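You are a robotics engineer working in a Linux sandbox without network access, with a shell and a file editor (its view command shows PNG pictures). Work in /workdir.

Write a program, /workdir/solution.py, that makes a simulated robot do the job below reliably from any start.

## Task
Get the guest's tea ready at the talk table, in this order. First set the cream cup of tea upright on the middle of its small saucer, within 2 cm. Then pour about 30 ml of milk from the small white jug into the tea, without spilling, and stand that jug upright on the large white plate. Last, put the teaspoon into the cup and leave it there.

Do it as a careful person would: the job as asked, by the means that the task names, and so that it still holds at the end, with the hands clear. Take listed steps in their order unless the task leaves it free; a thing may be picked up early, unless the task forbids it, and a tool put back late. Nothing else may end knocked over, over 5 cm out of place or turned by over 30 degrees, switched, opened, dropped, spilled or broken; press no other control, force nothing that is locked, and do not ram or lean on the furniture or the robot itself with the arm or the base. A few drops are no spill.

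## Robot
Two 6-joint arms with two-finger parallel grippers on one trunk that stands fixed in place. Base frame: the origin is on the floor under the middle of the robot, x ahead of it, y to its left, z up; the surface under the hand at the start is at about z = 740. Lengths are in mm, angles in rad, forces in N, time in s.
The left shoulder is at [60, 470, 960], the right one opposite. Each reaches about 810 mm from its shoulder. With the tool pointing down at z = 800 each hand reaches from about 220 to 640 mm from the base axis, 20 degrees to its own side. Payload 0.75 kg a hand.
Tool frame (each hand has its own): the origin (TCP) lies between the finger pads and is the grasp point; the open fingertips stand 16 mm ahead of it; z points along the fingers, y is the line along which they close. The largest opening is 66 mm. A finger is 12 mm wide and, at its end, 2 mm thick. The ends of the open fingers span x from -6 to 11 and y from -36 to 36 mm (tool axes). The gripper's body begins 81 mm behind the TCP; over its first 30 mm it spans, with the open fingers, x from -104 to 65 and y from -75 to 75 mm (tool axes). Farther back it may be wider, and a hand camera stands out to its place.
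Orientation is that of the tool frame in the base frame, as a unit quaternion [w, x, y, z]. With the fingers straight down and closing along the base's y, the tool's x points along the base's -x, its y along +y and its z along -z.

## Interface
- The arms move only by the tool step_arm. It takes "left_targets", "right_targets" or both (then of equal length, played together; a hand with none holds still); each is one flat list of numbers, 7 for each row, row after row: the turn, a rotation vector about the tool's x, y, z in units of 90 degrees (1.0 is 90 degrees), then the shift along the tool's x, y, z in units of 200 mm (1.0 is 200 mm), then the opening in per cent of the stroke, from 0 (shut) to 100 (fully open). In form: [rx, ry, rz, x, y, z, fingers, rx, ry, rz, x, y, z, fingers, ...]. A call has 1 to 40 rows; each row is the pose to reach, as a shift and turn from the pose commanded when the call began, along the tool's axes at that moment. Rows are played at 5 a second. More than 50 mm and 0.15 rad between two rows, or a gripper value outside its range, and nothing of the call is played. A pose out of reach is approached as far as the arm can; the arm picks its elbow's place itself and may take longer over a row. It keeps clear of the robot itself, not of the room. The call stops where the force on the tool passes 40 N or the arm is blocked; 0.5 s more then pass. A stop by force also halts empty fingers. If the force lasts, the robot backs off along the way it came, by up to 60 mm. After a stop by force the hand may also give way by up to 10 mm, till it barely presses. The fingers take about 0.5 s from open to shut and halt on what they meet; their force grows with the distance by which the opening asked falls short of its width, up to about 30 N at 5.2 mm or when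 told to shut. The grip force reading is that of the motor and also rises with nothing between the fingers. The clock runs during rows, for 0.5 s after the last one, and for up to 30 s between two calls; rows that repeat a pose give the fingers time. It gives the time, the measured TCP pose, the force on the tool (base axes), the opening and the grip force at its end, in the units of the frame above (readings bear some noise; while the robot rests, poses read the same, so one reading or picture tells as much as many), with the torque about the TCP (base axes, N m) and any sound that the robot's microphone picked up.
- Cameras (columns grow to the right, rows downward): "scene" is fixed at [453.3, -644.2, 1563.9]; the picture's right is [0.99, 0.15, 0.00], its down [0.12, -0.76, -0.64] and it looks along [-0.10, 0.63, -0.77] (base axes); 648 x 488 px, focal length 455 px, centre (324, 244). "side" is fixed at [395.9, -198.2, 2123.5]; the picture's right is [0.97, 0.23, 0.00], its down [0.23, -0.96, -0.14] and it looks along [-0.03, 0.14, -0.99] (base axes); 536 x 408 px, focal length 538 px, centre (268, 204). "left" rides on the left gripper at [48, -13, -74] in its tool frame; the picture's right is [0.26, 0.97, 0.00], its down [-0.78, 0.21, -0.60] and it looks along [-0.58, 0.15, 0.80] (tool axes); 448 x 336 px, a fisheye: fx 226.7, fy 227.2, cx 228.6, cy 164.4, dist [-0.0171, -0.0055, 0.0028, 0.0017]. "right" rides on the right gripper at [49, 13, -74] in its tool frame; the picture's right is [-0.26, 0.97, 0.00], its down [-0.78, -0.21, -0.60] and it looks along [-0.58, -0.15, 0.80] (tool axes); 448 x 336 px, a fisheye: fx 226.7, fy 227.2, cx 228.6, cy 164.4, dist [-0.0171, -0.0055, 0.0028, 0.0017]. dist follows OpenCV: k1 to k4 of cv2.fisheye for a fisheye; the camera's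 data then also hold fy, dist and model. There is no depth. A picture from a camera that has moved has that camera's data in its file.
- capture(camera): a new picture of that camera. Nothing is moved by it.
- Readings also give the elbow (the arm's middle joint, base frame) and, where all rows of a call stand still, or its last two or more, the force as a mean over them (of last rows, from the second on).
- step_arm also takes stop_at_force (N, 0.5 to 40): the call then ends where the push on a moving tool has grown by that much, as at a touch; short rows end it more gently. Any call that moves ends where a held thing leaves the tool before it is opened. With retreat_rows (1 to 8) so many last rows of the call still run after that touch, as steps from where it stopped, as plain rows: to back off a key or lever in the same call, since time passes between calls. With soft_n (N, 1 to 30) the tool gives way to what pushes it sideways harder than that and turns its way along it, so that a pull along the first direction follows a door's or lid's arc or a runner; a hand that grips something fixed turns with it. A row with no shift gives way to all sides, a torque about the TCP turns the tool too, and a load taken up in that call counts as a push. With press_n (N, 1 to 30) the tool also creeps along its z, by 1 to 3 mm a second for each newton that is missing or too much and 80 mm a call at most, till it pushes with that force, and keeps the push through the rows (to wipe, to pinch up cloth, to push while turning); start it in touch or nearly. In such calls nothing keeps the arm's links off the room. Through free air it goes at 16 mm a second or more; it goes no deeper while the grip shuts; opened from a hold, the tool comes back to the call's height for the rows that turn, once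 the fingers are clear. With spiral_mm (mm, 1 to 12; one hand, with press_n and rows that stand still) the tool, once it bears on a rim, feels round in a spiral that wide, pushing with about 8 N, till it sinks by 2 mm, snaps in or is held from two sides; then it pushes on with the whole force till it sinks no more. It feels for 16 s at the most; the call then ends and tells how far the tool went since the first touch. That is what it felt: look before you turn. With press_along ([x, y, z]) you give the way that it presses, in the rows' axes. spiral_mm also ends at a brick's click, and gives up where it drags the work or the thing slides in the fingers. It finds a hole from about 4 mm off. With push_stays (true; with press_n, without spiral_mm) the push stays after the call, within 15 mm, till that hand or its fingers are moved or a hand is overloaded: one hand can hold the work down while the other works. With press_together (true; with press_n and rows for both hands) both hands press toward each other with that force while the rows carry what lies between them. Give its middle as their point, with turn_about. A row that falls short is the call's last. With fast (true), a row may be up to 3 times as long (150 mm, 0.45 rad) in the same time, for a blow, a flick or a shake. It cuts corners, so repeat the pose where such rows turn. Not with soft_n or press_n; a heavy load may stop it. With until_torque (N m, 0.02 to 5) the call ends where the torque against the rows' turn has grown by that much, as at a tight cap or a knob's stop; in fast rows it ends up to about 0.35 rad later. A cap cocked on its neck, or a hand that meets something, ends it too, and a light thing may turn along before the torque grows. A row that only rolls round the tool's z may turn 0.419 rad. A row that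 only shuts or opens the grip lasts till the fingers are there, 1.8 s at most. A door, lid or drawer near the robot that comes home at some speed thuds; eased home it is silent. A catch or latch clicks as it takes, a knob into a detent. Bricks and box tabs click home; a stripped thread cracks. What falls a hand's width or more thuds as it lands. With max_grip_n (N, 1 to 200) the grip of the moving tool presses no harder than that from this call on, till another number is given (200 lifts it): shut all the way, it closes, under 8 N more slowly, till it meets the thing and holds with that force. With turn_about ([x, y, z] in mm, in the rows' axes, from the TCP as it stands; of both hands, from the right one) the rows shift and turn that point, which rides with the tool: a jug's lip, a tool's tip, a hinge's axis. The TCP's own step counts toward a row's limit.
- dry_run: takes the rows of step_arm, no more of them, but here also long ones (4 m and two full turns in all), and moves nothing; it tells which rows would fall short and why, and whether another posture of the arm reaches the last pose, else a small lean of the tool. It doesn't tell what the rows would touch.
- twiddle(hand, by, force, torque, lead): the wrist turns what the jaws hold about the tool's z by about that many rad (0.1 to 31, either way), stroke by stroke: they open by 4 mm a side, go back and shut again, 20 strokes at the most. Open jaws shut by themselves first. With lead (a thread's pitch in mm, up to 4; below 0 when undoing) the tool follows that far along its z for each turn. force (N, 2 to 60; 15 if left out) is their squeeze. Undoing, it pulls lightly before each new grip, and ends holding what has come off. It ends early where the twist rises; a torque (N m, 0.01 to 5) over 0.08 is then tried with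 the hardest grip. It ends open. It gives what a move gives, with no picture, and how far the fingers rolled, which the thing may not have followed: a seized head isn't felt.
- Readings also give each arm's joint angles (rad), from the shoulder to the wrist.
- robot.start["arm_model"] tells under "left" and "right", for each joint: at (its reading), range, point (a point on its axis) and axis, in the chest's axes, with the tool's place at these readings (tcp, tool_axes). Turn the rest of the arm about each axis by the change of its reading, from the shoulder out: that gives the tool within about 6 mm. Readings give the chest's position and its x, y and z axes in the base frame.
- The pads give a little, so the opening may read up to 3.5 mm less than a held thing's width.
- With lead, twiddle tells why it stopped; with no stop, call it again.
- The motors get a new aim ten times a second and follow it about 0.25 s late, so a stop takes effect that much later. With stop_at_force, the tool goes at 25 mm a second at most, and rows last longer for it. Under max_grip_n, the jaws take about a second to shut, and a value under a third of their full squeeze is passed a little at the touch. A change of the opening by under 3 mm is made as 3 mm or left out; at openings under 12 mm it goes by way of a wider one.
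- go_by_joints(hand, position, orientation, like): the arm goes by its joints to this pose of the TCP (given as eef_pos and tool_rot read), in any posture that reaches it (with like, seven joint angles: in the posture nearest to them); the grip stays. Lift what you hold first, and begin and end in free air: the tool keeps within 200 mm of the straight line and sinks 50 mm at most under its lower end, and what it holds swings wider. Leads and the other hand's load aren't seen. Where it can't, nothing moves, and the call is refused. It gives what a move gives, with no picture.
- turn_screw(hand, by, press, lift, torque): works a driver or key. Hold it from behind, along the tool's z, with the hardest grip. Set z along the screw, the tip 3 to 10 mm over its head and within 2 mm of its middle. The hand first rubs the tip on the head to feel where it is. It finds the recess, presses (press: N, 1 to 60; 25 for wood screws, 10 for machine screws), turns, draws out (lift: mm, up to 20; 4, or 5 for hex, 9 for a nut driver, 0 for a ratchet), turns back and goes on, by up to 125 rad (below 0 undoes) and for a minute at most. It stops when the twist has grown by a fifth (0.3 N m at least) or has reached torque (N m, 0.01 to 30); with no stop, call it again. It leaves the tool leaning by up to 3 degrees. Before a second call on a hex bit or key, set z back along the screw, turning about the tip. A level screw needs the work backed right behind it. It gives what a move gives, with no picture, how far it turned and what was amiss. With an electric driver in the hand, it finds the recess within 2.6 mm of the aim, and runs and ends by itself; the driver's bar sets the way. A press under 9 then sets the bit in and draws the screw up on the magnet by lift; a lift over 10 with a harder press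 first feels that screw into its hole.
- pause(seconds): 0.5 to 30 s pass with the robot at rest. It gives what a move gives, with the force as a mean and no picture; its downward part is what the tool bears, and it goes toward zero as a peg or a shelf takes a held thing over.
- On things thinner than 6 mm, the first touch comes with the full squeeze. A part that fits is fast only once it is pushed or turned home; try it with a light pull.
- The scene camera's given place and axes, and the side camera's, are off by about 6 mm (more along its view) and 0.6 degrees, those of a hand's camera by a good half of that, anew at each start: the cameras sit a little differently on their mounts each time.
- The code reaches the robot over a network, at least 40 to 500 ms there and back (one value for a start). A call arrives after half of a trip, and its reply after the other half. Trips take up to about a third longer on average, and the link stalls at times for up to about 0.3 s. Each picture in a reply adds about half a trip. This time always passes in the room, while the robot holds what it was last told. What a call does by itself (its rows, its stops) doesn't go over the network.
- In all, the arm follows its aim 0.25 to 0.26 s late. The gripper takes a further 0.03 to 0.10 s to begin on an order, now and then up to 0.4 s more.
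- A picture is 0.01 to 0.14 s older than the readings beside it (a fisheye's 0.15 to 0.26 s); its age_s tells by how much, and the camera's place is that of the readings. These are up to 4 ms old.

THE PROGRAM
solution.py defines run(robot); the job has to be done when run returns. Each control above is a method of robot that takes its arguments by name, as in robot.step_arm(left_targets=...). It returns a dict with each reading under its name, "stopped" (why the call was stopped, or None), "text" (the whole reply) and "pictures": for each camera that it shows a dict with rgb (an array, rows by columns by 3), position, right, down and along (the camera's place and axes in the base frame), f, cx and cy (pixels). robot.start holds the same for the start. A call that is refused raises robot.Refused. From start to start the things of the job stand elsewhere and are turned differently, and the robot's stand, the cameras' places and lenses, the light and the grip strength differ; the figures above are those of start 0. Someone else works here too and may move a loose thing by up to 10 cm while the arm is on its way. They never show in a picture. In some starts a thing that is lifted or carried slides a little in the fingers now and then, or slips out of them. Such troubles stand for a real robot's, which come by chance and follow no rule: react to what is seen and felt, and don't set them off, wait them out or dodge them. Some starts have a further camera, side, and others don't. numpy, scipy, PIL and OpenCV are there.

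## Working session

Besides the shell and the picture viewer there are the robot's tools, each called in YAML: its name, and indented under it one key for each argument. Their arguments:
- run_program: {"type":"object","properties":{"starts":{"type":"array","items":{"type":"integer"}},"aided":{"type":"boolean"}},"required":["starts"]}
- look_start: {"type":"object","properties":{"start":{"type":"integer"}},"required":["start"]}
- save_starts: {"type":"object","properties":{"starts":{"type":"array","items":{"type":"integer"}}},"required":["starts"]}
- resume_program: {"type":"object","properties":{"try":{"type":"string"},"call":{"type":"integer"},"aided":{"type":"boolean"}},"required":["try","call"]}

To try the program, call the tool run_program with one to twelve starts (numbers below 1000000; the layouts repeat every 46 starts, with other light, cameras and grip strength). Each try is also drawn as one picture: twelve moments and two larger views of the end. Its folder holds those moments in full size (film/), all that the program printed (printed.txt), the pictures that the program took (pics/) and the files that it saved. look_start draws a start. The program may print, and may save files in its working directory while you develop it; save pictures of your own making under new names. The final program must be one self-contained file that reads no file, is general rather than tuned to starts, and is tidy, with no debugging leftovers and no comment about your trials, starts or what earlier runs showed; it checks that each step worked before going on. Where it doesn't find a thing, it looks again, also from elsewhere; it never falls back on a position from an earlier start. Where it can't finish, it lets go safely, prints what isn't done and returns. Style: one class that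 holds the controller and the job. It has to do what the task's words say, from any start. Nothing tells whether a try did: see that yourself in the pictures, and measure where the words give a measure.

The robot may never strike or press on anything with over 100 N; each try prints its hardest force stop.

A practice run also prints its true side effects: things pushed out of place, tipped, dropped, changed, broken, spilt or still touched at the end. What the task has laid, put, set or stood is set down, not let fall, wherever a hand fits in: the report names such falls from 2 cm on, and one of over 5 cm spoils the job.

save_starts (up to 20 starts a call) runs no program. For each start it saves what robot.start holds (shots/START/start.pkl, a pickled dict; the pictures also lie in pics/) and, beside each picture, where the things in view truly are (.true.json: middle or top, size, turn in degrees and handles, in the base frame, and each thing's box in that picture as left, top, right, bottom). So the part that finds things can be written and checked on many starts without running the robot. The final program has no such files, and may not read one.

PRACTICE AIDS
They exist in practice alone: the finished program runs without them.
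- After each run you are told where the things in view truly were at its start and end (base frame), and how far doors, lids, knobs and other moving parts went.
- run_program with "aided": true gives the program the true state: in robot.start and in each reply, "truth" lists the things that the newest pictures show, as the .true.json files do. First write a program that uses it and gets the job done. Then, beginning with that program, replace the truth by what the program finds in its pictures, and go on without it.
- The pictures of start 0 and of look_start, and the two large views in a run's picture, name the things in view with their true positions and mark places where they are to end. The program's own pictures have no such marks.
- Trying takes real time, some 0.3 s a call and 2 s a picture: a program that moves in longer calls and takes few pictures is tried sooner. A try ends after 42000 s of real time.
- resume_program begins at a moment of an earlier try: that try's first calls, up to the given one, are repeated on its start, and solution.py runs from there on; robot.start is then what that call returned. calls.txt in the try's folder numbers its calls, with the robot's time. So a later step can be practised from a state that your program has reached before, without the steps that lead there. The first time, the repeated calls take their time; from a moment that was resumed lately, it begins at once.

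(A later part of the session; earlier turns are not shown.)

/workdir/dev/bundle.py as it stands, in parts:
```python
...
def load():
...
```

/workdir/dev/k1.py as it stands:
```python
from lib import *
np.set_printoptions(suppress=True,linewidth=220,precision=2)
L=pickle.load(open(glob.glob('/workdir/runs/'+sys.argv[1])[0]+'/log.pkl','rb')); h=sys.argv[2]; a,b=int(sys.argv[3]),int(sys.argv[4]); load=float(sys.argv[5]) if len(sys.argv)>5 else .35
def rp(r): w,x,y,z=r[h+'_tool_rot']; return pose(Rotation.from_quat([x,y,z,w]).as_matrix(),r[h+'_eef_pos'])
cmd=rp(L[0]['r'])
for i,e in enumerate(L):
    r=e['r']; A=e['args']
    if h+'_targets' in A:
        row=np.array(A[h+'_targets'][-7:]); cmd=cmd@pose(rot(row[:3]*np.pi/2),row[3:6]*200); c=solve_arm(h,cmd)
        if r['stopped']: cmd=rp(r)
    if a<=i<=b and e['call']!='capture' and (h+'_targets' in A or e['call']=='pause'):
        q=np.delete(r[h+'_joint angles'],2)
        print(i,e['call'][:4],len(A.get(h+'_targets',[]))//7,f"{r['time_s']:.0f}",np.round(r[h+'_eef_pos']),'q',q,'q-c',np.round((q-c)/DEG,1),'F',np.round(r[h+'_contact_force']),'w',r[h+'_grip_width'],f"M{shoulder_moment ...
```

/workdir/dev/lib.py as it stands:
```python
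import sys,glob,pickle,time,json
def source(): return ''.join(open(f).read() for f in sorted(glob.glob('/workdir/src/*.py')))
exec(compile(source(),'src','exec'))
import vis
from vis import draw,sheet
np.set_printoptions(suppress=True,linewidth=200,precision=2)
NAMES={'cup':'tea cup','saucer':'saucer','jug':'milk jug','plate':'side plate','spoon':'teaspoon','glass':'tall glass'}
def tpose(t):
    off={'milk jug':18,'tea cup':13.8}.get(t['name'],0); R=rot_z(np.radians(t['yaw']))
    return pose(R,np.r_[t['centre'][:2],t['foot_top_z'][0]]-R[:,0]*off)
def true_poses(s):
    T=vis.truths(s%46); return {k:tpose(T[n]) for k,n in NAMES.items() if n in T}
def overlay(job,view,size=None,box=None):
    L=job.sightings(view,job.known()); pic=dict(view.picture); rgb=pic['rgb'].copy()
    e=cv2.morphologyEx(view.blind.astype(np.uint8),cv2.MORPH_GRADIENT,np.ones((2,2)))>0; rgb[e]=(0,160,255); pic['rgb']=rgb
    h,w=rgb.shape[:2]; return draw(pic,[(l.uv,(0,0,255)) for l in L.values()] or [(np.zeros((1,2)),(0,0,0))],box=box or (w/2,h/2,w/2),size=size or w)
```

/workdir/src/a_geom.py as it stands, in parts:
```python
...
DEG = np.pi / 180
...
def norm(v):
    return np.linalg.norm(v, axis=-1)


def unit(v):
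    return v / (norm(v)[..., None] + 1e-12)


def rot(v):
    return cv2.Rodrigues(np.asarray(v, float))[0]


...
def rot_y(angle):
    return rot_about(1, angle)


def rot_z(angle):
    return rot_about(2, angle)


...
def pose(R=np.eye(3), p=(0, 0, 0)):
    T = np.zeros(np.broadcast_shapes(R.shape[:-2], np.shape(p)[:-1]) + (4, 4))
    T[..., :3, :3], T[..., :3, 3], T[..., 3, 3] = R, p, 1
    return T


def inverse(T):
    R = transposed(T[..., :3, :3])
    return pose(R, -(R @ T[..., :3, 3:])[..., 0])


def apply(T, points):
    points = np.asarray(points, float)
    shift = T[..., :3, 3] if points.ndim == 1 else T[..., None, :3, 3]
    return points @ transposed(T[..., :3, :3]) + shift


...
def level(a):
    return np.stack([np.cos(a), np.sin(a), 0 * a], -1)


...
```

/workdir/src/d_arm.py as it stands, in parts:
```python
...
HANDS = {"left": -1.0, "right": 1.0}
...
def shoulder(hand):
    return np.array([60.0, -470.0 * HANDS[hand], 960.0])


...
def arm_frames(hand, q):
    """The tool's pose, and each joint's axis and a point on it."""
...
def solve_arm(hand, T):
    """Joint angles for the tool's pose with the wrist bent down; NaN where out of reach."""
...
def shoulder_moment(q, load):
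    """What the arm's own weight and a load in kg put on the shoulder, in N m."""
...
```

```bash
cd /workdir/dev && export OMP_NUM_THREADS=1 && cat > k5.py <<'EOF'
from lib import *
np.set_printoptions(suppress=True,linewidth=220,precision=1)
D=pickle.load(open('k2.pkl','rb')); mass={None:0,'cup':.35,'jug':.37,'spoon':.02}
def tau(h,q,F,Tq):
    T,axes,points=arm_frames(h,q); return np.cross(axes,T[:3,3]-points)/1000@F+axes@Tq
for (n,h),R in D.items():
    if n+h[0] not in sys.argv[1:]: continue
    print(n,h)
    for i,q,c,p,k,st,F,Tq,rows in R:
        if (q-c)[1]>2.2*DEG and not st: print(i,k,rows,f'M0 {shoulder_moment(q,0):.1f} M {shoulder_moment(q,mass[k]):.1f}','dq',((q-p)/DEG)[:3],'e',((q-c)/DEG)[:3],'tau',tau(h,q,F,Tq)[:3],'Fonly',tau(h,q,F,0*Tq)[1].round(1),f'tot {shoulder_moment(q,0)+tau(h,q,F,Tq)[1]:.1f}')
EOF
python3 k5.py 027_start5r 027_start26l 027_start10l 026_start8l 026_start2r 021_start7r | head -120
```

```text
021_start7 right
92 cup 13 M0 9.3 M 11.4 dq [ 0.  -3.1 -0.1] e [-0.   2.6  0.6] tau [-0.6  8.4  5. ] Fonly 8.5 tot 17.6
148 jug 12 M0 9.0 M 11.1 dq [ 0.  -2.2 -1.4] e [0.  2.5 0.9] tau [0.3 7.  3.3] Fonly 7.5 tot 16.0
209 jug 9 M0 9.8 M 12.3 dq [-0.6 -0.1 -4.9] e [0.1 2.6 0.5] tau [1.2 8.2 5.4] Fonly 8.2 tot 18.0
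222 jug 8 M0 10.2 M 12.7 dq [-0.4 -0.9  0. ] e [0.1 2.8 0.3] tau [-1.1  8.   3.3] Fonly 8.0 tot 18.2
224 jug 9 M0 10.0 M 12.5 dq [-0.3 -0.6  1.6] e [ 0.2  2.7 -0.2] tau [-1.8  6.5  0.8] Fonly 6.4 tot 16.5
226 jug 17 M0 10.1 M 12.5 dq [ 1.4 -0.8 -1.9] e [-0.3  2.7  0.8] tau [-0.4  7.9  5. ] Fonly 7.9 tot 18.0
227 jug 7 M0 10.1 M 12.5 dq [ 0.4 -0.6 -0.4] e [-0.2  2.9  0.5] tau [-0.5  8.9  5.3] Fonly 8.9 tot 19.0
228 jug 7 M0 10.0 M 12.5 dq [ 0.  -0.3  1.7] e [-0.2  2.9 -0.2] tau [-2.5  7.6  1.1] Fonly 7.5 tot 17.6
235 jug 16 M0 10.0 M 12.5 dq [ 1.4 -1.2 -1.6] e [-0.3  2.9  0.4] tau [-0.2  8.9  5.4] Fonly 8.8 tot 18.9
242 jug 15 M0 10.0 M 12.5 dq [ 1.3 -1.9 -1.2] e [-0.2  2.9  0.5] tau [-0.4  7.9  4.2] Fonly 7.9 tot 17.9
249 jug 14 M0 10.0 M 12.4 dq [ 1.1 -2.3 -0.4] e [-0.   2.9  0.6] tau [-1.7  8.8  4.1] Fonly 8.8 tot 18.8
256 jug 13 M0 10.0 M 12.5 dq [ 0.9 -2.9  0.1] e [-0.   2.8 -0.1] tau [-3.3  8.4  1.6] Fonly 8.5 tot 18.4
263 jug 13 M0 10.0 M 12.4 dq [ 0.7 -2.5  0.5] e [-0.   3.  -0.1] tau [-3.4  8.4  2.1] Fonly 8.5 tot 18.4
269 jug 8 M0 10.2 M 12.6 dq [-0.4 -0.5 -1.8] e [0.3 2.6 0.9] tau [0.2 9.  4.7] Fonly 8.7 tot 19.1
272 jug 13 M0 10.2 M 12.6 dq [ 0.6 -2.8 -0.1] e [-0.1  2.9  0.1] tau [-3.8  8.7  2.5] Fonly 8.8 tot 18.9
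277 jug 25 M0 10.2 M 12.7 dq [ 4.3 -6.  -3.8] e [-0.2  2.7  0.5] tau [-1.1  8.1  4.7] Fonly 8.0 tot 18.3
280 jug 7 M0 10.1 M 12.6 dq [ 0.4 -3.2  0. ] e [-0.2  2.6  0.5] tau [-1.3  7.7  3.9] Fonly 7.8 tot 17.8
282 jug 7 M0 10.0 M 12.4 dq [ 0.3 -2.6  0.2] e [-0.2  2.6  0.6] tau [-3.2  6.7  0.8] Fonly 6.7 tot 16.7
452 None 14 M0 9.8 M 9.8 dq [ 0.  -4.1 -2.8] e [0.  2.3 0.4] tau [0.3 4.6 2.3] Fonly 5.1 tot 14.4
453 None 3 M0 9.8 M 9.8 dq [ 0.   0.  -0.1] e [0.  2.3 0.3] tau [-0.2  4.4  2.6] Fonly 4.8 tot 14.3
455 None 7 M0 9.6 M 9.6 dq [-2.4 -5.  -0.1] e [0.2 2.3 0.2] tau [0.6 3.8 1.4] Fonly 4.2 tot 13.4
489 spoon 4 M0 9.5 M 9.6 dq [-1.1 -0.1  0. ] e [ 0.2  2.4 -0.3] tau [-0.1  3.1 -0.1] Fonly 3.2 tot 12.6
506 None 14 M0 9.8 M 9.8 dq [ 0.  -6.4  0.9] e [ 0.1  2.2 -0.3] tau [-1.5  5.4 -0.1] Fonly 5.5 tot 15.2
507 None 3 M0 9.8 M 9.8 dq [0.  0.  0.2] e [ 0.1  2.2 -0.1] tau [-1.2  4.6  0.4] Fonly 4.6 tot 14.4
026_start2 right
83 jug 12 M0 9.8 M 11.9 dq [ 0.  -2.1 -1.3] e [0.1 2.6 0.7] tau [-0.1  4.9  0.2] Fonly 5.1 tot 14.6
89 jug 7 M0 9.7 M 11.8 dq [ 0.4 -2.   0.4] e [-0.3  2.4  0.6] tau [-0.2  2.6 -3.6] Fonly 3.0 tot 12.3
91 jug 7 M0 9.6 M 11.6 dq [ 0.1 -1.6 -0.9] e [-0.3  3.  -0.2] tau [0.1 5.1 0.4] Fonly 5.5 tot 14.7
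93 jug 7 M0 9.4 M 11.4 dq [ 0.3 -2.8  0.2] e [-0.1  2.4  0.4] tau [ 0.1  2.6 -3.5] Fonly 2.9 tot 11.9
95 jug 16 M0 8.4 M 10.2 dq [ 7.  -9.1 17. ] e [-0.3  2.3 -0.1] tau [ 0.2  2.1 -4.1] Fonly 1.9 tot 10.5
110 jug 7 M0 9.6 M 11.8 dq [-0.9 -0.3 -3. ] e [0.1 2.8 0.3] tau [0.3 7.1 3.5] Fonly 7.3 tot 16.7
112 jug 7 M0 9.8 M 12.0 dq [-0.6  0.  -4.4] e [ 0.3  2.9 -0.4] tau [0.  7.1 4.5] Fonly 7.3 tot 16.9
114 jug 7 M0 9.9 M 12.2 dq [-0.5  0.  -3.1] e [ 0.2  2.4 -0.1] tau [0.8 6.2 4.8] Fonly 6.4 tot 16.1
123 jug 20 M0 10.1 M 12.4 dq [ -1.5   0.1 -11.5] e [ 0.2  2.2 -0.4] tau [0.3 5.8 3.8] Fonly 5.9 tot 15.9
138 jug 10 M0 10.5 M 12.8 dq [ 0.  -0.1 -1.3] e [0.  4.1 0.2] tau [-2.3  7.1 -0. ] Fonly 7.4 tot 17.6
142 jug 11 M0 10.4 M 12.8 dq [ 0.  -0.1 -1.7] e [0.  4.6 0.7] tau [-1.7  9.   1.2] Fonly 9.2 tot 19.5
026_start8 left
21 cup 12 M0 9.3 M 11.3 dq [ 0.  -2.6 -0.1] e [0.  3.8 0.7] tau [0.2 7.9 4.8] Fonly 8.1 tot 17.2
22 cup 4 M0 9.3 M 11.3 dq [ 0.  -0.4 -0.4] e [0.  3.8 0.8] tau [-0.1  8.   4.8] Fonly 7.9 tot 17.3
29 cup 8 M0 10.0 M 12.3 dq [ 0.4 -0.7 -2.8] e [-0.  4.  1.] tau [-0.2  9.3  5.9] Fonly 9.5 tot 19.2
36 cup 8 M0 10.1 M 12.4 dq [-0.1  0.1 -0.8] e [0.1 3.3 0.7] tau [-0.5  7.   5.8] Fonly 7.2 tot 17.1
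41 cup 26 M0 10.2 M 12.5 dq [-0.8  0.  -3.2] e [0.2 3.3 1. ] tau [-0.5  7.4  5.5] Fonly 7.7 tot 17.6
45 cup 7 M0 10.3 M 12.6 dq [ 0.1  0.1 -0.7] e [0.  3.5 1.1] tau [-1.2  7.7  5.9] Fonly 8.1 tot 18.0
53 None 14 M0 10.2 M 10.2 dq [ 0.1 -5.  -1.8] e [-0.1  3.2  0.7] tau [-0.4  6.1  3.7] Fonly 6.5 tot 16.3
54 None 3 M0 10.2 M 10.2 dq [ 0.1 -0.1 -0.1] e [0.  3.1 0.6] tau [-0.4  4.   1.5] Fonly 4.2 tot 14.2
57 None 7 M0 10.1 M 10.1 dq [ 0.1 -3.1 -4.1] e [0.2 3.1 1.2] tau [-0.1  5.9  3.6] Fonly 6.3 tot 16.0
58 None 6 M0 9.9 M 9.9 dq [-1.5 -3.7 -0.7] e [0.5 2.9 0.8] tau [ 0.7  2.9 -0.6] Fonly 3.3 tot 12.8
60 None 6 M0 9.6 M 9.6 dq [-1.7 -3.4 -0.4] e [0.5 3.  0.6] tau [0.  5.  2.9] Fonly 5.4 tot 14.6
027_start10 left
21 cup 12 M0 8.5 M 9.9 dq [ 0.1 -3.5 -0.7] e [ 0.1  2.5 -0. ] tau [-0.1  4.3  0.7] Fonly 4.8 tot 12.8
37 cup 23 M0 8.8 M 10.6 dq [-0.4 -2.6  3.8] e [ 0.1  2.5 -0.5] tau [ 3.2  2.  -4.5] Fonly 2.0 tot 10.9
45 cup 23 M0 8.9 M 10.8 dq [-4.3 -1.6  3.4] e [ 0.1  2.6 -0.3] tau [ 2.5  4.6 -1.6] Fonly 4.5 tot 13.5
78 cup 6 M0 10.0 M 12.2 dq [-0.4  0.  -2.3] e [0.2 2.3 0.8] tau [1.2 7.5 5.9] Fonly 7.8 tot 17.5
185 jug 12 M0 9.4 M 11.7 dq [ 0.1 -2.7 -0.7] e [-0.1  2.8  0.7] tau [-0.1  7.5  4.4] Fonly 7.9 tot 17.0
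193 jug 19 M0 7.9 M 9.9 dq [ -4.9 -13.5  25.3] e [ 0.2  2.4 -0.4] tau [-0.1  4.1 -2. ] Fonly 4.0 tot 12.0
217 jug 24 M0 8.9 M 11.1 dq [ 5.8 -2.6  5.6] e [-0.2  2.7 -0.3] tau [ 0.7  3.9 -3.1] Fonly 4.1 tot 12.8
219 jug 8 M0 9.9 M 12.3 dq [ 0.7 -0.2 -3.4] e [-0.2  3.   0.4] tau [-0.8  7.4  5.1] Fonly 7.5 tot 17.3
227 jug 9 M0 10.1 M 12.5 dq [ 1.3  0.1 -2.7] e [-0.2  2.4  0.3] tau [-2.1  6.6  5.3] Fonly 6.6 tot 16.6
232 jug 14 M0 10.0 M 12.4 dq [-1.6 -1.5 -1.8] e [0.1 3.3 0.1] tau [1.  8.5 4.6] Fonly 8.4 tot 18.5
241 jug 14 M0 10.0 M 12.4 dq [-1.3 -2.1 -0.7] e [0.2 3.2 0.3] tau [0.2 7.8 4.7] Fonly 7.7 tot 17.8
250 jug 12 M0 10.0 M 12.4 dq [-1.3 -2.5 -0.4] e [0.1 3.  0.4] tau [1.1 8.  3.9] Fonly 8.0 tot 18.0
259 jug 12 M0 10.0 M 12.4 dq [-0.9 -2.5  0.1] e [ 0.2  3.3 -0.5] tau [2.1 8.3 3.3] Fonly 8.3 tot 18.3
268 jug 12 M0 10.0 M 12.4 dq [-1.  -3.2  0.6] e [ 0.1  3.  -0.4] tau [3.8 7.3 1.2] Fonly 7.3 tot 17.4
277 jug 12 M0 10.0 M 12.4 dq [-0.9 -2.7  0.2] e [ 0.1  3.  -0.4] tau [3.4 7.6 1.4] Fonly 7.6 tot 17.7
283 jug 25 M0 10.1 M 12.5 dq [-5.2 -5.4 -4.2] e [0.1 2.9 0.3] tau [0.8 8.1 4.4] Fonly 7.9 tot 18.2
286 jug 7 M0 10.0 M 12.4 dq [-0.7 -3.  -0.2] e [0.1 2.9 0. ] tau [2.6 6.3 0.7] Fonly 6.4 tot 16.3
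288 jug 21 M0 9.0 M 11.2 dq [ -7.7 -11.1  15.4] e [0.1 2.5 0.3] tau [1.5 5.8 1.5] Fonly 5.5 tot 14.8
295 jug 22 M0 8.0 M 10.0 dq [  2.1 -12.4  22.1] e [-0.2  2.3 -0.4] tau [-0.5  2.4 -3.7] Fonly 2.1 tot 10.3
027_start26 left
18 cup 12 M0 7.4 M 8.7 dq [-0.1 -4.3 -0.7] e [-0.   2.2  0.2] tau [-0.3  4.4  1. ] Fonly 4.6 tot 11.8
59 None 14 M0 9.7 M 9.7 dq [-0.1 -5.4 -1.6] e [-0.1  2.2  0.4] tau [0.2 5.1 2.4] Fonly 5.4 tot 14.8
154 jug 12 M0 9.8 M 12.1 dq [ 0.  -2.1 -1.5] e [ 0.   3.4 -0.1] tau [0.1 7.4 2.5] Fonly 7.5 tot 17.2
171 jug 6 M0 9.7 M 12.0 dq [-0.1 -0.3  0.1] e [ 0.3  4.2 -0. ] tau [ 1.6  8.  -1.1] Fonly 8.3 tot 17.7
175 jug 6 M0 9.7 M 12.0 dq [-0.2 -2.  -0.1] e [ 0.2  2.9 -0.3] tau [1.4 6.  0.7] Fonly 6.3 tot 15.6
177 jug 18 M0 8.5 M 10.6 dq [ -9.9 -12.2  22.6] e [-0.   2.3 -0.5] tau [ 1.1  3.6 -3.5] Fonly 3.3 tot 12.0
185 jug 19 M0 7.6 M 9.6 dq [-13.6  -7.1  13.5] e [ 0.   2.4 -0.5] tau [ 1.2  4.2 -2.9] Fonly 3.7 tot 11.8
205 jug 14 M0 9.8 M 12.1 dq [-1.4 -1.8 -0.6] e [0.3 2.6 0.3] tau [-0.1  7.5  4.8] Fonly 7.4 tot 17.2
214 jug 13 M0 9.8 M 12.1 dq [-1.5 -2.1 -0.8] e [0.1 2.7 0.2] tau [1.5 8.3 3.3] Fonly 8.2 tot 18.1
223 jug 12 M0 9.8 M 12.1 dq [-1.3 -2.3 -0.4] e [0.1 2.9 0.1] tau [0.2 8.4 5. ] Fonly 8.4 tot 18.2
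232 jug 13 M0 9.8 M 12.2 dq [-1.3 -2.5 -0.7] e [ 0.1  2.8 -0.2] tau [2.4 8.1 2.6] Fonly 8.0 tot 17.9
238 jug 20 M0 9.9 M 12.2 dq [-4.2 -3.4 -3.1] e [0.3 2.6 0.4] tau [0.2 7.7 4.9] Fonly 7.6 tot 17.6
027_start5 right
23 None 13 M0 10.2 M 10.2 dq [-0.1 -0.6 -0.5] e [ 0.   5.9 -0.2] tau [-2.2 13.1  2. ] Fonly 13.3 tot 23.3
```

```bash
cd /workdir/dev && export OMP_NUM_THREADS=1 && sed -n '/^15[0-9] \|^16[0-9] \|^17[0-9] \|^181 /p' ../runs/027_start26/trace.txt | cut -c1-170; cat > k2.py <<'EOF'
from lib import *
out={}
for d in sorted(glob.glob('/workdir/runs/0[1-9][0-9]_start*/log.pkl')):
    n=d.split('/')[3]
    if n[:3] not in ('014','017','018','019','021','026') and n[:3]<'027': continue
    L=pickle.load(open(d,'rb'))
    for h in HANDS:
        def rp(r): w,x,y,z=r[h+'_tool_rot']; return pose(Rotation.from_quat([x,y,z,w]).as_matrix(),r[h+'_eef_pos'])
        cmd=rp(L[0]['r']); prev=np.delete(L[0]['r'][h+'_joint angles'],2); R=[]; held=None; G=None; err=np.zeros(6)
        def get(e):
            hs=[k for k,p in e['belief'][1].items() if p==h and k in ('cup','jug','spoon')]
            return (hs[0],e['belief'][0][hs[0]]) if hs else (None,None)
        for i,e in enumerate(L):
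            r=e['r']; A=e['args']
            if 'belief' in e: held,G=get(e); err=e['belief'][0][h+' error']
            if h+'_targets' in A:
                row=np.array(A[h+'_targets'][-7:]); cmd=cmd@pose(rot(row[:3]*np.pi/2),row[3:6]*200); c=solve_arm(h,cmd); grip=row[6]
                if r['stopped']: cmd=rp(r)
                q=np.delete(r[h+'_joint angles'],2)
                if grip==0 and held is None:
                    nx=next((x for x in L[i:] if 'belief' in x),None)
                    if nx: held,G=get(nx)
                    else:
                        pv=next((x for x in L[i::-1] if 'poses' in x),None)
                        if pv: held=min(('cup','jug'),key=lambda k:norm((pv['poses'][k]-pv['poses'][h])[:3,3])); G=inverse(pv['poses'][h])@pv['poses'][held]
                if grip>0: held=None
                R.append(Record(i=i,q=q,c=c,p=prev,k=held,G=G,err=err,st=bool(r['stopped']),F=np.array(r[h+'_contact_force']),Tq=np.array(r[h+'_ft_torque']),rows=len(A[h+'_targets'])//7)); prev=q
        out[n,h]=R
pickle.dump(out,open('k2.pkl','wb'))
EOF
python3 k2.py; cat > k6.py <<'EOF'
from lib import *
D=pickle.load(open('k2.pkl','rb')); mass={None:0,'cup':.35,'jug':.37,'spoon':.02}
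def true_moment(h,q,k,G):
    T,axes,points=arm_frames(h,q); out=level(HANDS[h]*q[0]); s=shoulder(h); r=lambda p:(p-s)@out
    up=s+rot_z(HANDS[h]*q[0])@rot_y(q[1])@[20.7,0,226.5]; e,w=points[2],points[3]; f=unit(w-e); z=T[:3,2]
    M=.7926*r(up)+.322*r(e+105.7*f)+.415*r(e+251*f)+.115*r(w+46.7*z)+.252*r(w+109*z)+.42*r(w+115*z+15*T[:3,0])+.174*r(w+160*z)
    if k in('cup','jug'): M+=mass[k]*r(apply(T@G,[4,0,35] if k=='cup' else [5,0,40]))
    return M*9.81e-3
if __name__=='__main__':
 for (n,h),R in D.items():
    ok=[(true_moment(h,d.p+d.err,d.k,d.G),shoulder_moment(d.p+d.err,mass[d.k]),d.i,d.k,(d.q-d.c)[1]/DEG) for d in R if not d.st and (d.q-d.p)[1]<-0.8*DEG and d.k in('cup','jug')]
    ok2=[(true_moment(h,d.q+d.err,d.k,d.G),shoulder_moment(d.q+d.err,mass[d.k]),d.i,d.k,(d.q-d.c)[1]/DEG) for d in R if not d.st and (d.q-d.p)[1]<-0.8*DEG and d.k in('cup','jug')]
    bad=[(true_moment(h,d.q+d.err,d.k,d.G),shoulder_moment(d.q+d.err,mass[d.k]),d.i,d.k,(d.q-d.c)[1]/DEG) for d in R if (d.q-d.c)[1]>4.1*DEG and (d.q-d.p)[1]>-0.8*DEG and d.k in('cup','jug')]
    f=lambda x:f'{x[0]:.2f}({x[1]:.2f}) @{x[2]} {x[3]} e{x[4]:.1f}'
    if bad or (ok2 and max(ok2)[0]>12.3): print(f'{n:12}{h[0]} ok_end',f(max(ok2)) if ok2 else '','| ok_start',f(max(ok)) if ok else '','| STALL '+f(min(bad))+' .. '+f(max(bad)) if bad else '')
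EOF
python3 k6.py
```

```text
152 left pick cup65 sau59 jug31 pla41 gla41 | jug [399.9 -95.8 790. ] y15 t0.5 | d[ 0.9  1.2 -0. ] y16 t0 w29.9
157 left check_hold cup63 sau58 jug43 pla72 | jug [401.6 -92.2 814.1] y18 t2.3 | d[ 1.6 -0.2 -0.9] y16 t2 w5.5
159 scene check_hold cup78 sau47 jug55 pla81 spo41 gla74 | jug [401.1 -92.3 814.2] y18 t2.3 | d[ 1.1 -0.3 -0.8] y16 t2 
161 side check_hold cup66 sau18 jug61 pla66 gla75 | jug [400.7 -91.8 812.8] y17 t2.3 | d[ 0.7  0.2 -2.2] y16 t2 
161 FOUND ['scene'] [0.5] spoon [300.1 -52.2 747. ] y-92 t0.0 | d[ 8.1 -1.2  0. ] y-98 t0
161 CARRY jug [581.9 148.8 767.9] risk9
162 STOP stopped in row 4 (left hand): the force on the tool passed its limit at 40 N (the readings are from after the stop); the commanded pose is now the measured one
162 HITCH the left arm stopped: stopped in row 4 (left hand): the force on the tool passed its limit at 40 N (the readings are from after the stop); the commanded pose is
164 scene confirm cup80 sau47 jug49 pla81 spo50 gla74 | jug [402.  -86.1 813.8] y17 t3.1 | d[ 1.  -0.1 -0.2] y16 t3 
164 CARRY jug [487.8 136.4 767.9] risk9
165 STOP stopped in row 4 (left hand): the force on the tool passed its limit at 40 N (the readings are from after the stop); the commanded pose is now the measured one
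165 HITCH the left arm stopped: stopped in row 4 (left hand): the force on the tool passed its limit at 40 N (the readings are from after the stop); the commanded pose is
167 scene confirm cup80 sau47 jug50 pla82 spo50 gla74 | jug [402.4 -85.3 813.1] y17 t3.0 | d[ 0.4 -0.3 -1.9] y16 t3 
167 CARRY jug [487.8 136.4 767.9] risk9
168 STOP stopped in row 5 (left hand): the force on the tool passed its limit at 40 N (the readings are from after the stop); the commanded pose is now the measured one
168 HITCH the left arm stopped: stopped in row 5 (left hand): the force on the tool passed its limit at 40 N (the readings are from after the stop); the commanded pose is
170 scene confirm cup81 sau48 jug47 pla82 spo52 gla74 | jug [404.2 -82.3 813.9] y17 t3.0 | d[ 0.2 -0.3 -0.1] y16 t3 
170 CARRY jug [581.8 148.8 767.9] risk9
172 STOP stopped in row 3 (left hand): the force on the tool passed its limit at 40 N (the readings are from after the stop); the commanded pose is now the measured one
172 HITCH the left arm stopped: stopped in row 3 (left hand): the force on the tool passed its limit at 40 N (the readings are from after the stop); the commanded pose is
174 scene confirm cup81 sau47 jug52 pla80 spo50 gla74 | jug [403.7 -77.8 813.8] y17 t3.7 | d[ 0.7  0.2 -1.2] y16 t3 
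174 CARRY jug [487.7 136.4 767.9] risk9
014_start12 l ok_end 12.37(11.93) @138 jug e3.0 | ok_start 13.10(12.69) @138 jug e3.0 
014_start4  r ok_end 12.25(11.96) @75 jug e3.1 | ok_start 13.16(12.72) @144 jug e2.0 | STALL 13.16(12.72) @143 jug e27.2 .. 13.45(12.96) @97 jug e4.7
017_start4  r ok_end 12.28(11.98) @103 jug e3.5 | ok_start 12.32(12.01) @103 jug e3.5 | STALL 13.32(12.91) @166 jug e7.9 .. 13.48(13.01) @146 jug e5.9
017_start7  r ok_end 12.55(12.38) @140 jug e3.2 | ok_start 12.59(12.41) @140 jug e3.2 | STALL 13.58(13.12) @272 jug e7.0 .. 13.89(13.31) @251 jug e6.5
019_start4  r ok_end 12.68(12.19) @212 jug e3.0 | ok_start 12.68(12.19) @217 jug e2.4 
021_start1  r ok_end 12.86(12.41) @95 jug e3.0 | ok_start 12.86(12.43) @95 jug e3.0 
021_start20 r ok_end 12.83(12.35) @135 jug e0.2 | ok_start 12.83(12.35) @138 jug e2.4 
021_start34 l ok_end 12.47(11.98) @164 jug e3.1 | ok_start 12.44(11.95) @207 jug e0.1 
021_start7  r ok_end 13.19(12.71) @277 jug e2.7 | ok_start 13.21(12.71) @222 jug e2.8 
021_start9  l ok_end 12.51(12.05) @172 jug e0.3 | ok_start 12.51(12.05) @175 jug e2.8 
026_start11 r ok_end 12.82(12.29) @78 jug e3.1 | ok_start 12.89(12.36) @78 jug e3.1 
026_start2  r ok_end 12.25(11.89) @83 jug e2.6 | ok_start 12.33(11.96) @83 jug e2.6 | STALL 13.23(12.76) @143 jug e5.4 .. 13.42(12.89) @125 jug e13.4
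026_start3  r ok_end 12.56(12.13) @162 jug e3.1 | ok_start 12.62(12.20) @168 jug e3.3 
027_start10 l ok_end 12.94(12.51) @283 jug e2.9 | ok_start 12.94(12.50) @286 jug e2.9 
027_start13 l ok_end 12.83(12.35) @279 jug e1.8 | ok_start 12.82(12.34) @283 jug e2.8 
027_start26 l ok_end 12.65(12.22) @238 jug e2.6 | ok_start 12.66(12.23) @242 jug e2.1 | STALL 12.38(12.04) @171 jug e4.2 .. 12.46(12.11) @162 jug e5.5
027_start5  r ok_end  | ok_start  | STALL 12.80(12.37) @37 cup e6.5 .. 12.91(12.46) @23 cup e5.9
```

```bash
cd /workdir/dev && export OMP_NUM_THREADS=1 && cat show.py | head -20; python3 show.py 027_start26 "[157,159,161,170]" 1.0 2
```

```text
import sys,pickle,glob,numpy as np,cv2
sys.path.insert(0,'/workdir/dev')
from vis import sheet
# show.py RUN "idx expr" scale cols [raw]
L=pickle.load(open(glob.glob('/workdir/runs/'+sys.argv[1]+'*')[0]+'/log.pkl','rb')); P=[i for i,e in enumerate(L) if e['call']=='capture']
tags=lambda *t,cam=None:[i for i in P if L[i].get('tag') in t and cam in(None,L[i]['args']['camera'])]
idx=eval(sys.argv[2]); sc=float(sys.argv[3]); o=[]
for i in idx:
    e=L[i]; pic=list(e['r']['pictures'].values())[0]; k=448*sc/pic['rgb'].shape[1]; im=cv2.resize(pic['rgb'][:,:,::-1],(int(448*sc),int(336*sc)),interpolation=cv2.INTER_CUBIC)
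    if len(sys.argv)<6:
        for u in e.get('lines',{}).values():
            for x in (u[::2]+.5)*k-.5: cv2.circle(im,tuple(np.round(x*16).astype(int).tolist()),14,(0,200,0),-1,cv2.LINE_AA,4)
    if 'dist' in pic: im=im[::-1,::-1].copy()
    cv2.putText(im,f"{i} {e['args']['camera']} {e.get('tag','')}",(5,15),0,0.5,(0,0,255),1); o.append(im)
sheet(o,int(sys.argv[4]))
```

View /workdir/dev/v.png

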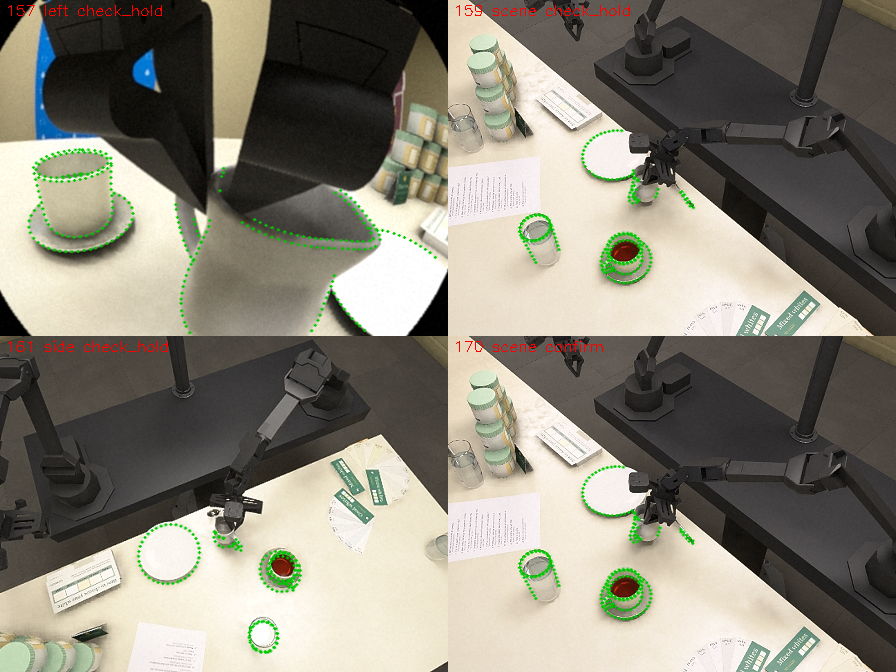

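```bash
cd /workdir/dev && export OMP_NUM_THREADS=1; awk '$1>=4 && $1<=100' ../runs/027_start2/trace.txt | cut -c1-165; echo; awk '$1>=6 && $1<=132' ../runs/027_start13/trace.txt | cut -c1-165
```

```text
4 scene survey cup80 sau69 jug75 pla80 spo60 gla70 | cup [536.1 166.9 776.5] y-90 t0.0 | d[-1.9  3.9 -0.5] y-90 t0 
4 PICK cup left sector-104 az-20 pitch70 xz-0.3 risk0
15 left confirm cup57 sau50 jug53 pla48 | cup [543.5 162.3 776.5] y-90 t0.0 | d[ 5.5 -0.7 -0.5] y-90 t0 w65.9
21 left confirm cup66 sau52 pla60 | cup [544.2 161.8 776.5] y-90 t0.0 | d[ 6.2 -1.2 -0.5] y-90 t0 w31.9
26 left pick cup46 sau21 pla73 | cup [544.6 161.4 776.5] y-90 t0.0 | d[ 6.6 -1.6 -0.5] y-90 t0 w31.9
33 left check_hold cup49 spo67 | cup [538.4 165.  785. ] y-89 t11.5 | d[ 7.4 -1.   1. ] y-89 t11 w4.6
35 scene check_hold cup68 sau67 jug74 pla79 spo60 gla72 | cup [538.5 164.8 785. ] y-89 t11.4 | d[ 7.5 -1.2  1. ] y-89 t11 
37 side check_hold cup55 sau31 jug64 pla86 spo70 gla71 | cup [538.4 164.9 785. ] y-89 t11.4 | d[ 7.4 -1.1  1. ] y-89 t11 
37 CARRY cup [447.7  15.9 770.9] risk0
39 STOP stopped in row 5 (left hand): the held thing left the tool; the commanded pose is now the measured one
39 HITCH the left arm stopped: stopped in row 5 (left hand): the held thing left the tool; the commanded pose is now the measured one
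49 scene confirm cup74 sau61 jug75 pla80 spo61 gla72 | cup [509.  128.7 777.6] y-96 t0.3 | d[ 8.  -1.3  0.6] y-96 t0 
49 PICK cup left sector164 az80 pitch70 xz-0.3 risk0
53 left confirm cup48 sau55 jug18 | cup [508.3 128.1 776.9] y-96 t0.2 | d[ 7.3 -1.9 -0.1] y-96 t0 w65.9
61 left confirm cup46 sau48 jug52 gla43 | cup [508.4 128.  776.9] y-96 t0.3 | d[ 7.4 -2.  -0.1] y-96 t0 w31.9
67 left pick cup45 sau28 jug50 gla53 | cup [508.3 128.1 776.8] y-96 t0.4 | d[ 7.3 -1.9 -0.2] y-96 t0 w31.9
73 left check_hold cup50 sau52 jug55 gla31 | cup [509.4 129.9 806.3] y-95 t2.2 | d[ 7.4 -1.1  1.3] y-95 t2 w3.1
75 scene check_hold cup76 sau69 jug75 pla78 spo62 gla73 | cup [509.3 129.7 805.5] y-95 t2.2 | d[ 7.3 -2.3  0.5] y-95 t2 
77 side check_hold cup65 sau31 jug66 pla86 spo71 gla71 | cup [509.2 129.6 805.4] y-95 t2.2 | d[ 7.2 -2.4  0.4] y-95 t2 
77 CARRY cup [448.5  14.9 770.9] risk0
81 left check_hold cup50 sau9 jug48 pla71 | cup [445.8   2.8 805. ] y-105 t0.7 | d[ 6.8 -2.2  1. ] y-105 t1 w3.1
83 scene check_hold cup74 sau53 jug74 pla82 gla74 | cup [444.8   2.2 804.8] y-105 t0.7 | d[ 6.8 -2.8  0.8] y-105 t1 
85 side check_hold cup58 sau15 jug67 pla87 spo70 gla71 | cup [444.3   2.6 804. ] y-105 t0.7 | d[ 6.3 -2.4  0. ] y-105 t1 
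89 left check_hold cup51 sau8 jug47 pla57 | cup [445.1   2.7 787.5] y-105 t0.7 | d[ 7.1 -2.3  0.5] y-105 t1 w3.1
92 left check_hold cup47 sau8 jug43 pla59 | cup [445.8  -0.7 782.5] y-105 t0.6 | d[ 6.8 -1.7  0.5] y-105 t1 w3.1
97 left set_down cup52 sau13 pla58 gla33 | cup [445.2  -1.9 781.6] y-105 t0.5 | d[ 6.2 -2.9 -0.4] y-105 t0 w65.9

6 side survey cup72 sau65 jug68 pla83 spo54 gla68 | cup [553.4 202.2 776.5] y-91 t0.0 | d[ 0.4  7.2 -0.5] y-90 t0 
6 PICK cup left sector-81 az0 pitch50 xz-0.6 risk0
10 left confirm cup65 sau40 jug47 pla74 spo59 | cup [555.6 199.6 776.6] y-91 t0.0 | d[ 2.6  4.6 -0.4] y-90 t0 w66.0
17 left confirm cup54 sau31 jug53 pla38 spo61 | cup [555.6 199.5 776.6] y-91 t0.0 | d[ 2.6  4.5 -0.4] y-90 t0 w32.0
21 left pick cup44 sau35 jug59 pla56 spo65 | cup [555.8 199.  776.6] y-91 t0.0 | d[ 2.8  4.  -0.4] y-90 t0 w32.0
26 left check_hold cup39 sau56 spo62 | cup [547.2 201.2 782.1] y-90 t14.5 | d[3.2 4.2 1.1] y-91 t14 w3.2
28 scene check_hold cup56 sau54 jug61 pla69 spo42 gla76 | cup [547.1 201.4 782.3] y-90 t14.4 | d[3.1 4.4 1.3] y-91 t14 
30 side check_hold cup61 sau65 jug71 pla84 spo56 gla68 | cup [546.3 201.4 781.7] y-91 t14.5 | d[2.3 4.4 0.7] y-91 t14 
32 STOP stopped in row 20 (left hand): the held thing left the tool; the commanded pose is now the measured one
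32 HITCH the left arm stopped: stopped in row 20 (left hand): the held thing left the tool; the commanded pose is now the measured one
39 scene confirm cup57 sau53 jug60 pla69 spo43 gla76 | cup [544.2 202.7 777.8] y-97 t0.1 | d[5.2 3.7 0.8] y-102 t0 
39 PICK cup left sector91 az10 pitch50 xz-0.6 risk0
52 left confirm cup58 sau48 jug51 spo61 gla33 | cup [543.7 203.3 776.9] y-96 t0.6 | d[ 4.7  4.3 -0.1] y-102 t0 w66.0
58 left confirm cup57 sau15 jug50 spo68 gla32 | cup [543.8 203.1 777. ] y-96 t0.4 | d[4.8 4.1 0. ] y-102 t0 w32.0
61 left pick cup44 jug56 spo54 gla39 | cup [543.7 203.1 777. ] y-96 t0.4 | d[4.7 4.1 0. ] y-102 t0 w32.0
64 STOP stopped in row 11 (left hand): the held thing left the tool; the commanded pose is now the measured one
64 HITCH the left arm stopped: stopped in row 11 (left hand): the held thing left the tool; the commanded pose is now the measured one
73 scene confirm cup62 sau54 jug60 pla69 spo43 gla75 | cup [563.4 205.9 777.8] y-102 t0.5 | d[3.4 2.9 0.8] y-102 t0 
73 PICK cup left sector-169 az110 pitch50 xz-0.6 risk1
77 left confirm cup55 gla58 | cup [562.3 205.  776.1] y-102 t0.4 | d[ 2.3  2.  -0.9] y-102 t0 w66.0
83 left confirm cup54 gla25 | cup [562.1 205.3 775.6] y-102 t0.5 | d[ 2.1  2.3 -1.4] y-102 t0 w32.0
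87 left pick cup41 | cup [562.4 204.9 776.1] y-102 t0.6 | d[ 2.4  1.9 -0.9] y-102 t0 w32.0
92 left check_hold cup45 | cup [560.8 206.5 800.9] y-102 t2.3 | d[1.8 0.5 0.9] y-103 t2 w5.3
94 scene check_hold cup58 sau54 jug59 pla67 spo44 gla76 | cup [560.5 206.6 800.8] y-102 t2.3 | d[1.5 0.6 0.8] y-103 t2 
96 side check_hold cup59 sau66 jug70 pla85 spo55 gla67 | cup [560.6 206.4 800.9] y-102 t2.3 | d[1.6 0.4 0.9] y-103 t2 
96 CARRY cup [554.2  20.9 771. ] risk2
100 left check_hold cup49 gla39 | cup [554.7 108.2 806.4] y-111 t2.1 | d[ 3.7  0.2 -0.6] y-112 t3 w5.3
102 scene check_hold cup61 sau52 jug60 pla68 spo40 gla76 | cup [553.7 108.5 806.9] y-111 t2.1 | d[ 2.7 -0.5 -0.1] y-112 t3 
104 side check_hold cup65 sau71 jug69 pla85 spo51 gla67 | cup [553.2 108.8 806. ] y-111 t2.1 | d[ 2.2 -0.2 -1. ] y-112 t3 
108 left check_hold cup47 sau13 jug44 | cup [548.9   9.  801.3] y-120 t1.4 | d[ 3.9  0.  -2.7] y-121 t3 w5.3
110 scene check_hold cup57 sau45 jug59 pla68 gla77 | cup [548.1   8.5 802.1] y-120 t1.3 | d[ 3.1 -0.5 -1.9] y-121 t3 
112 side check_hold cup69 sau38 jug70 pla84 spo58 gla69 | cup [548.2   8.4 802.6] y-120 t1.4 | d[ 2.2 -0.6 -1.4] y-121 t3 
116 left check_hold cup48 sau11 jug55 | cup [548.7   8.2 789.1] y-120 t1.0 | d[ 2.7 -1.8 -0.9] y-121 t2 w5.1
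119 left check_hold cup47 sau10 jug57 | cup [547.7   7.3 782.2] y-120 t0.3 | d[ 3.7 -1.7  0.2] y-121 t1 w5.1
124 left set_down cup54 sau2 jug62 gla55 | cup [548.8   7.7 781.4] y-122 t0.4 | d[ 2.8 -1.3 -0.6] y-120 t0 w66.0
128 scene confirm cup64 sau35 jug60 pla68 spo45 gla76 | cup [548.6   7.4 781.4] y-121 t0.4 | d[ 2.6 -1.6 -0.6] y-120 t0 
130 side confirm cup72 sau23 jug70 pla85 spo56 gla68 | cup [548.6   7.1 781.3] y-121 t0.3 | d[ 2.6 -1.9 -0.7] y-120 t0 
132 VANTAGE ('left', array([554.8,  18.9, 740. ]), 0.7853981633974483) True
```

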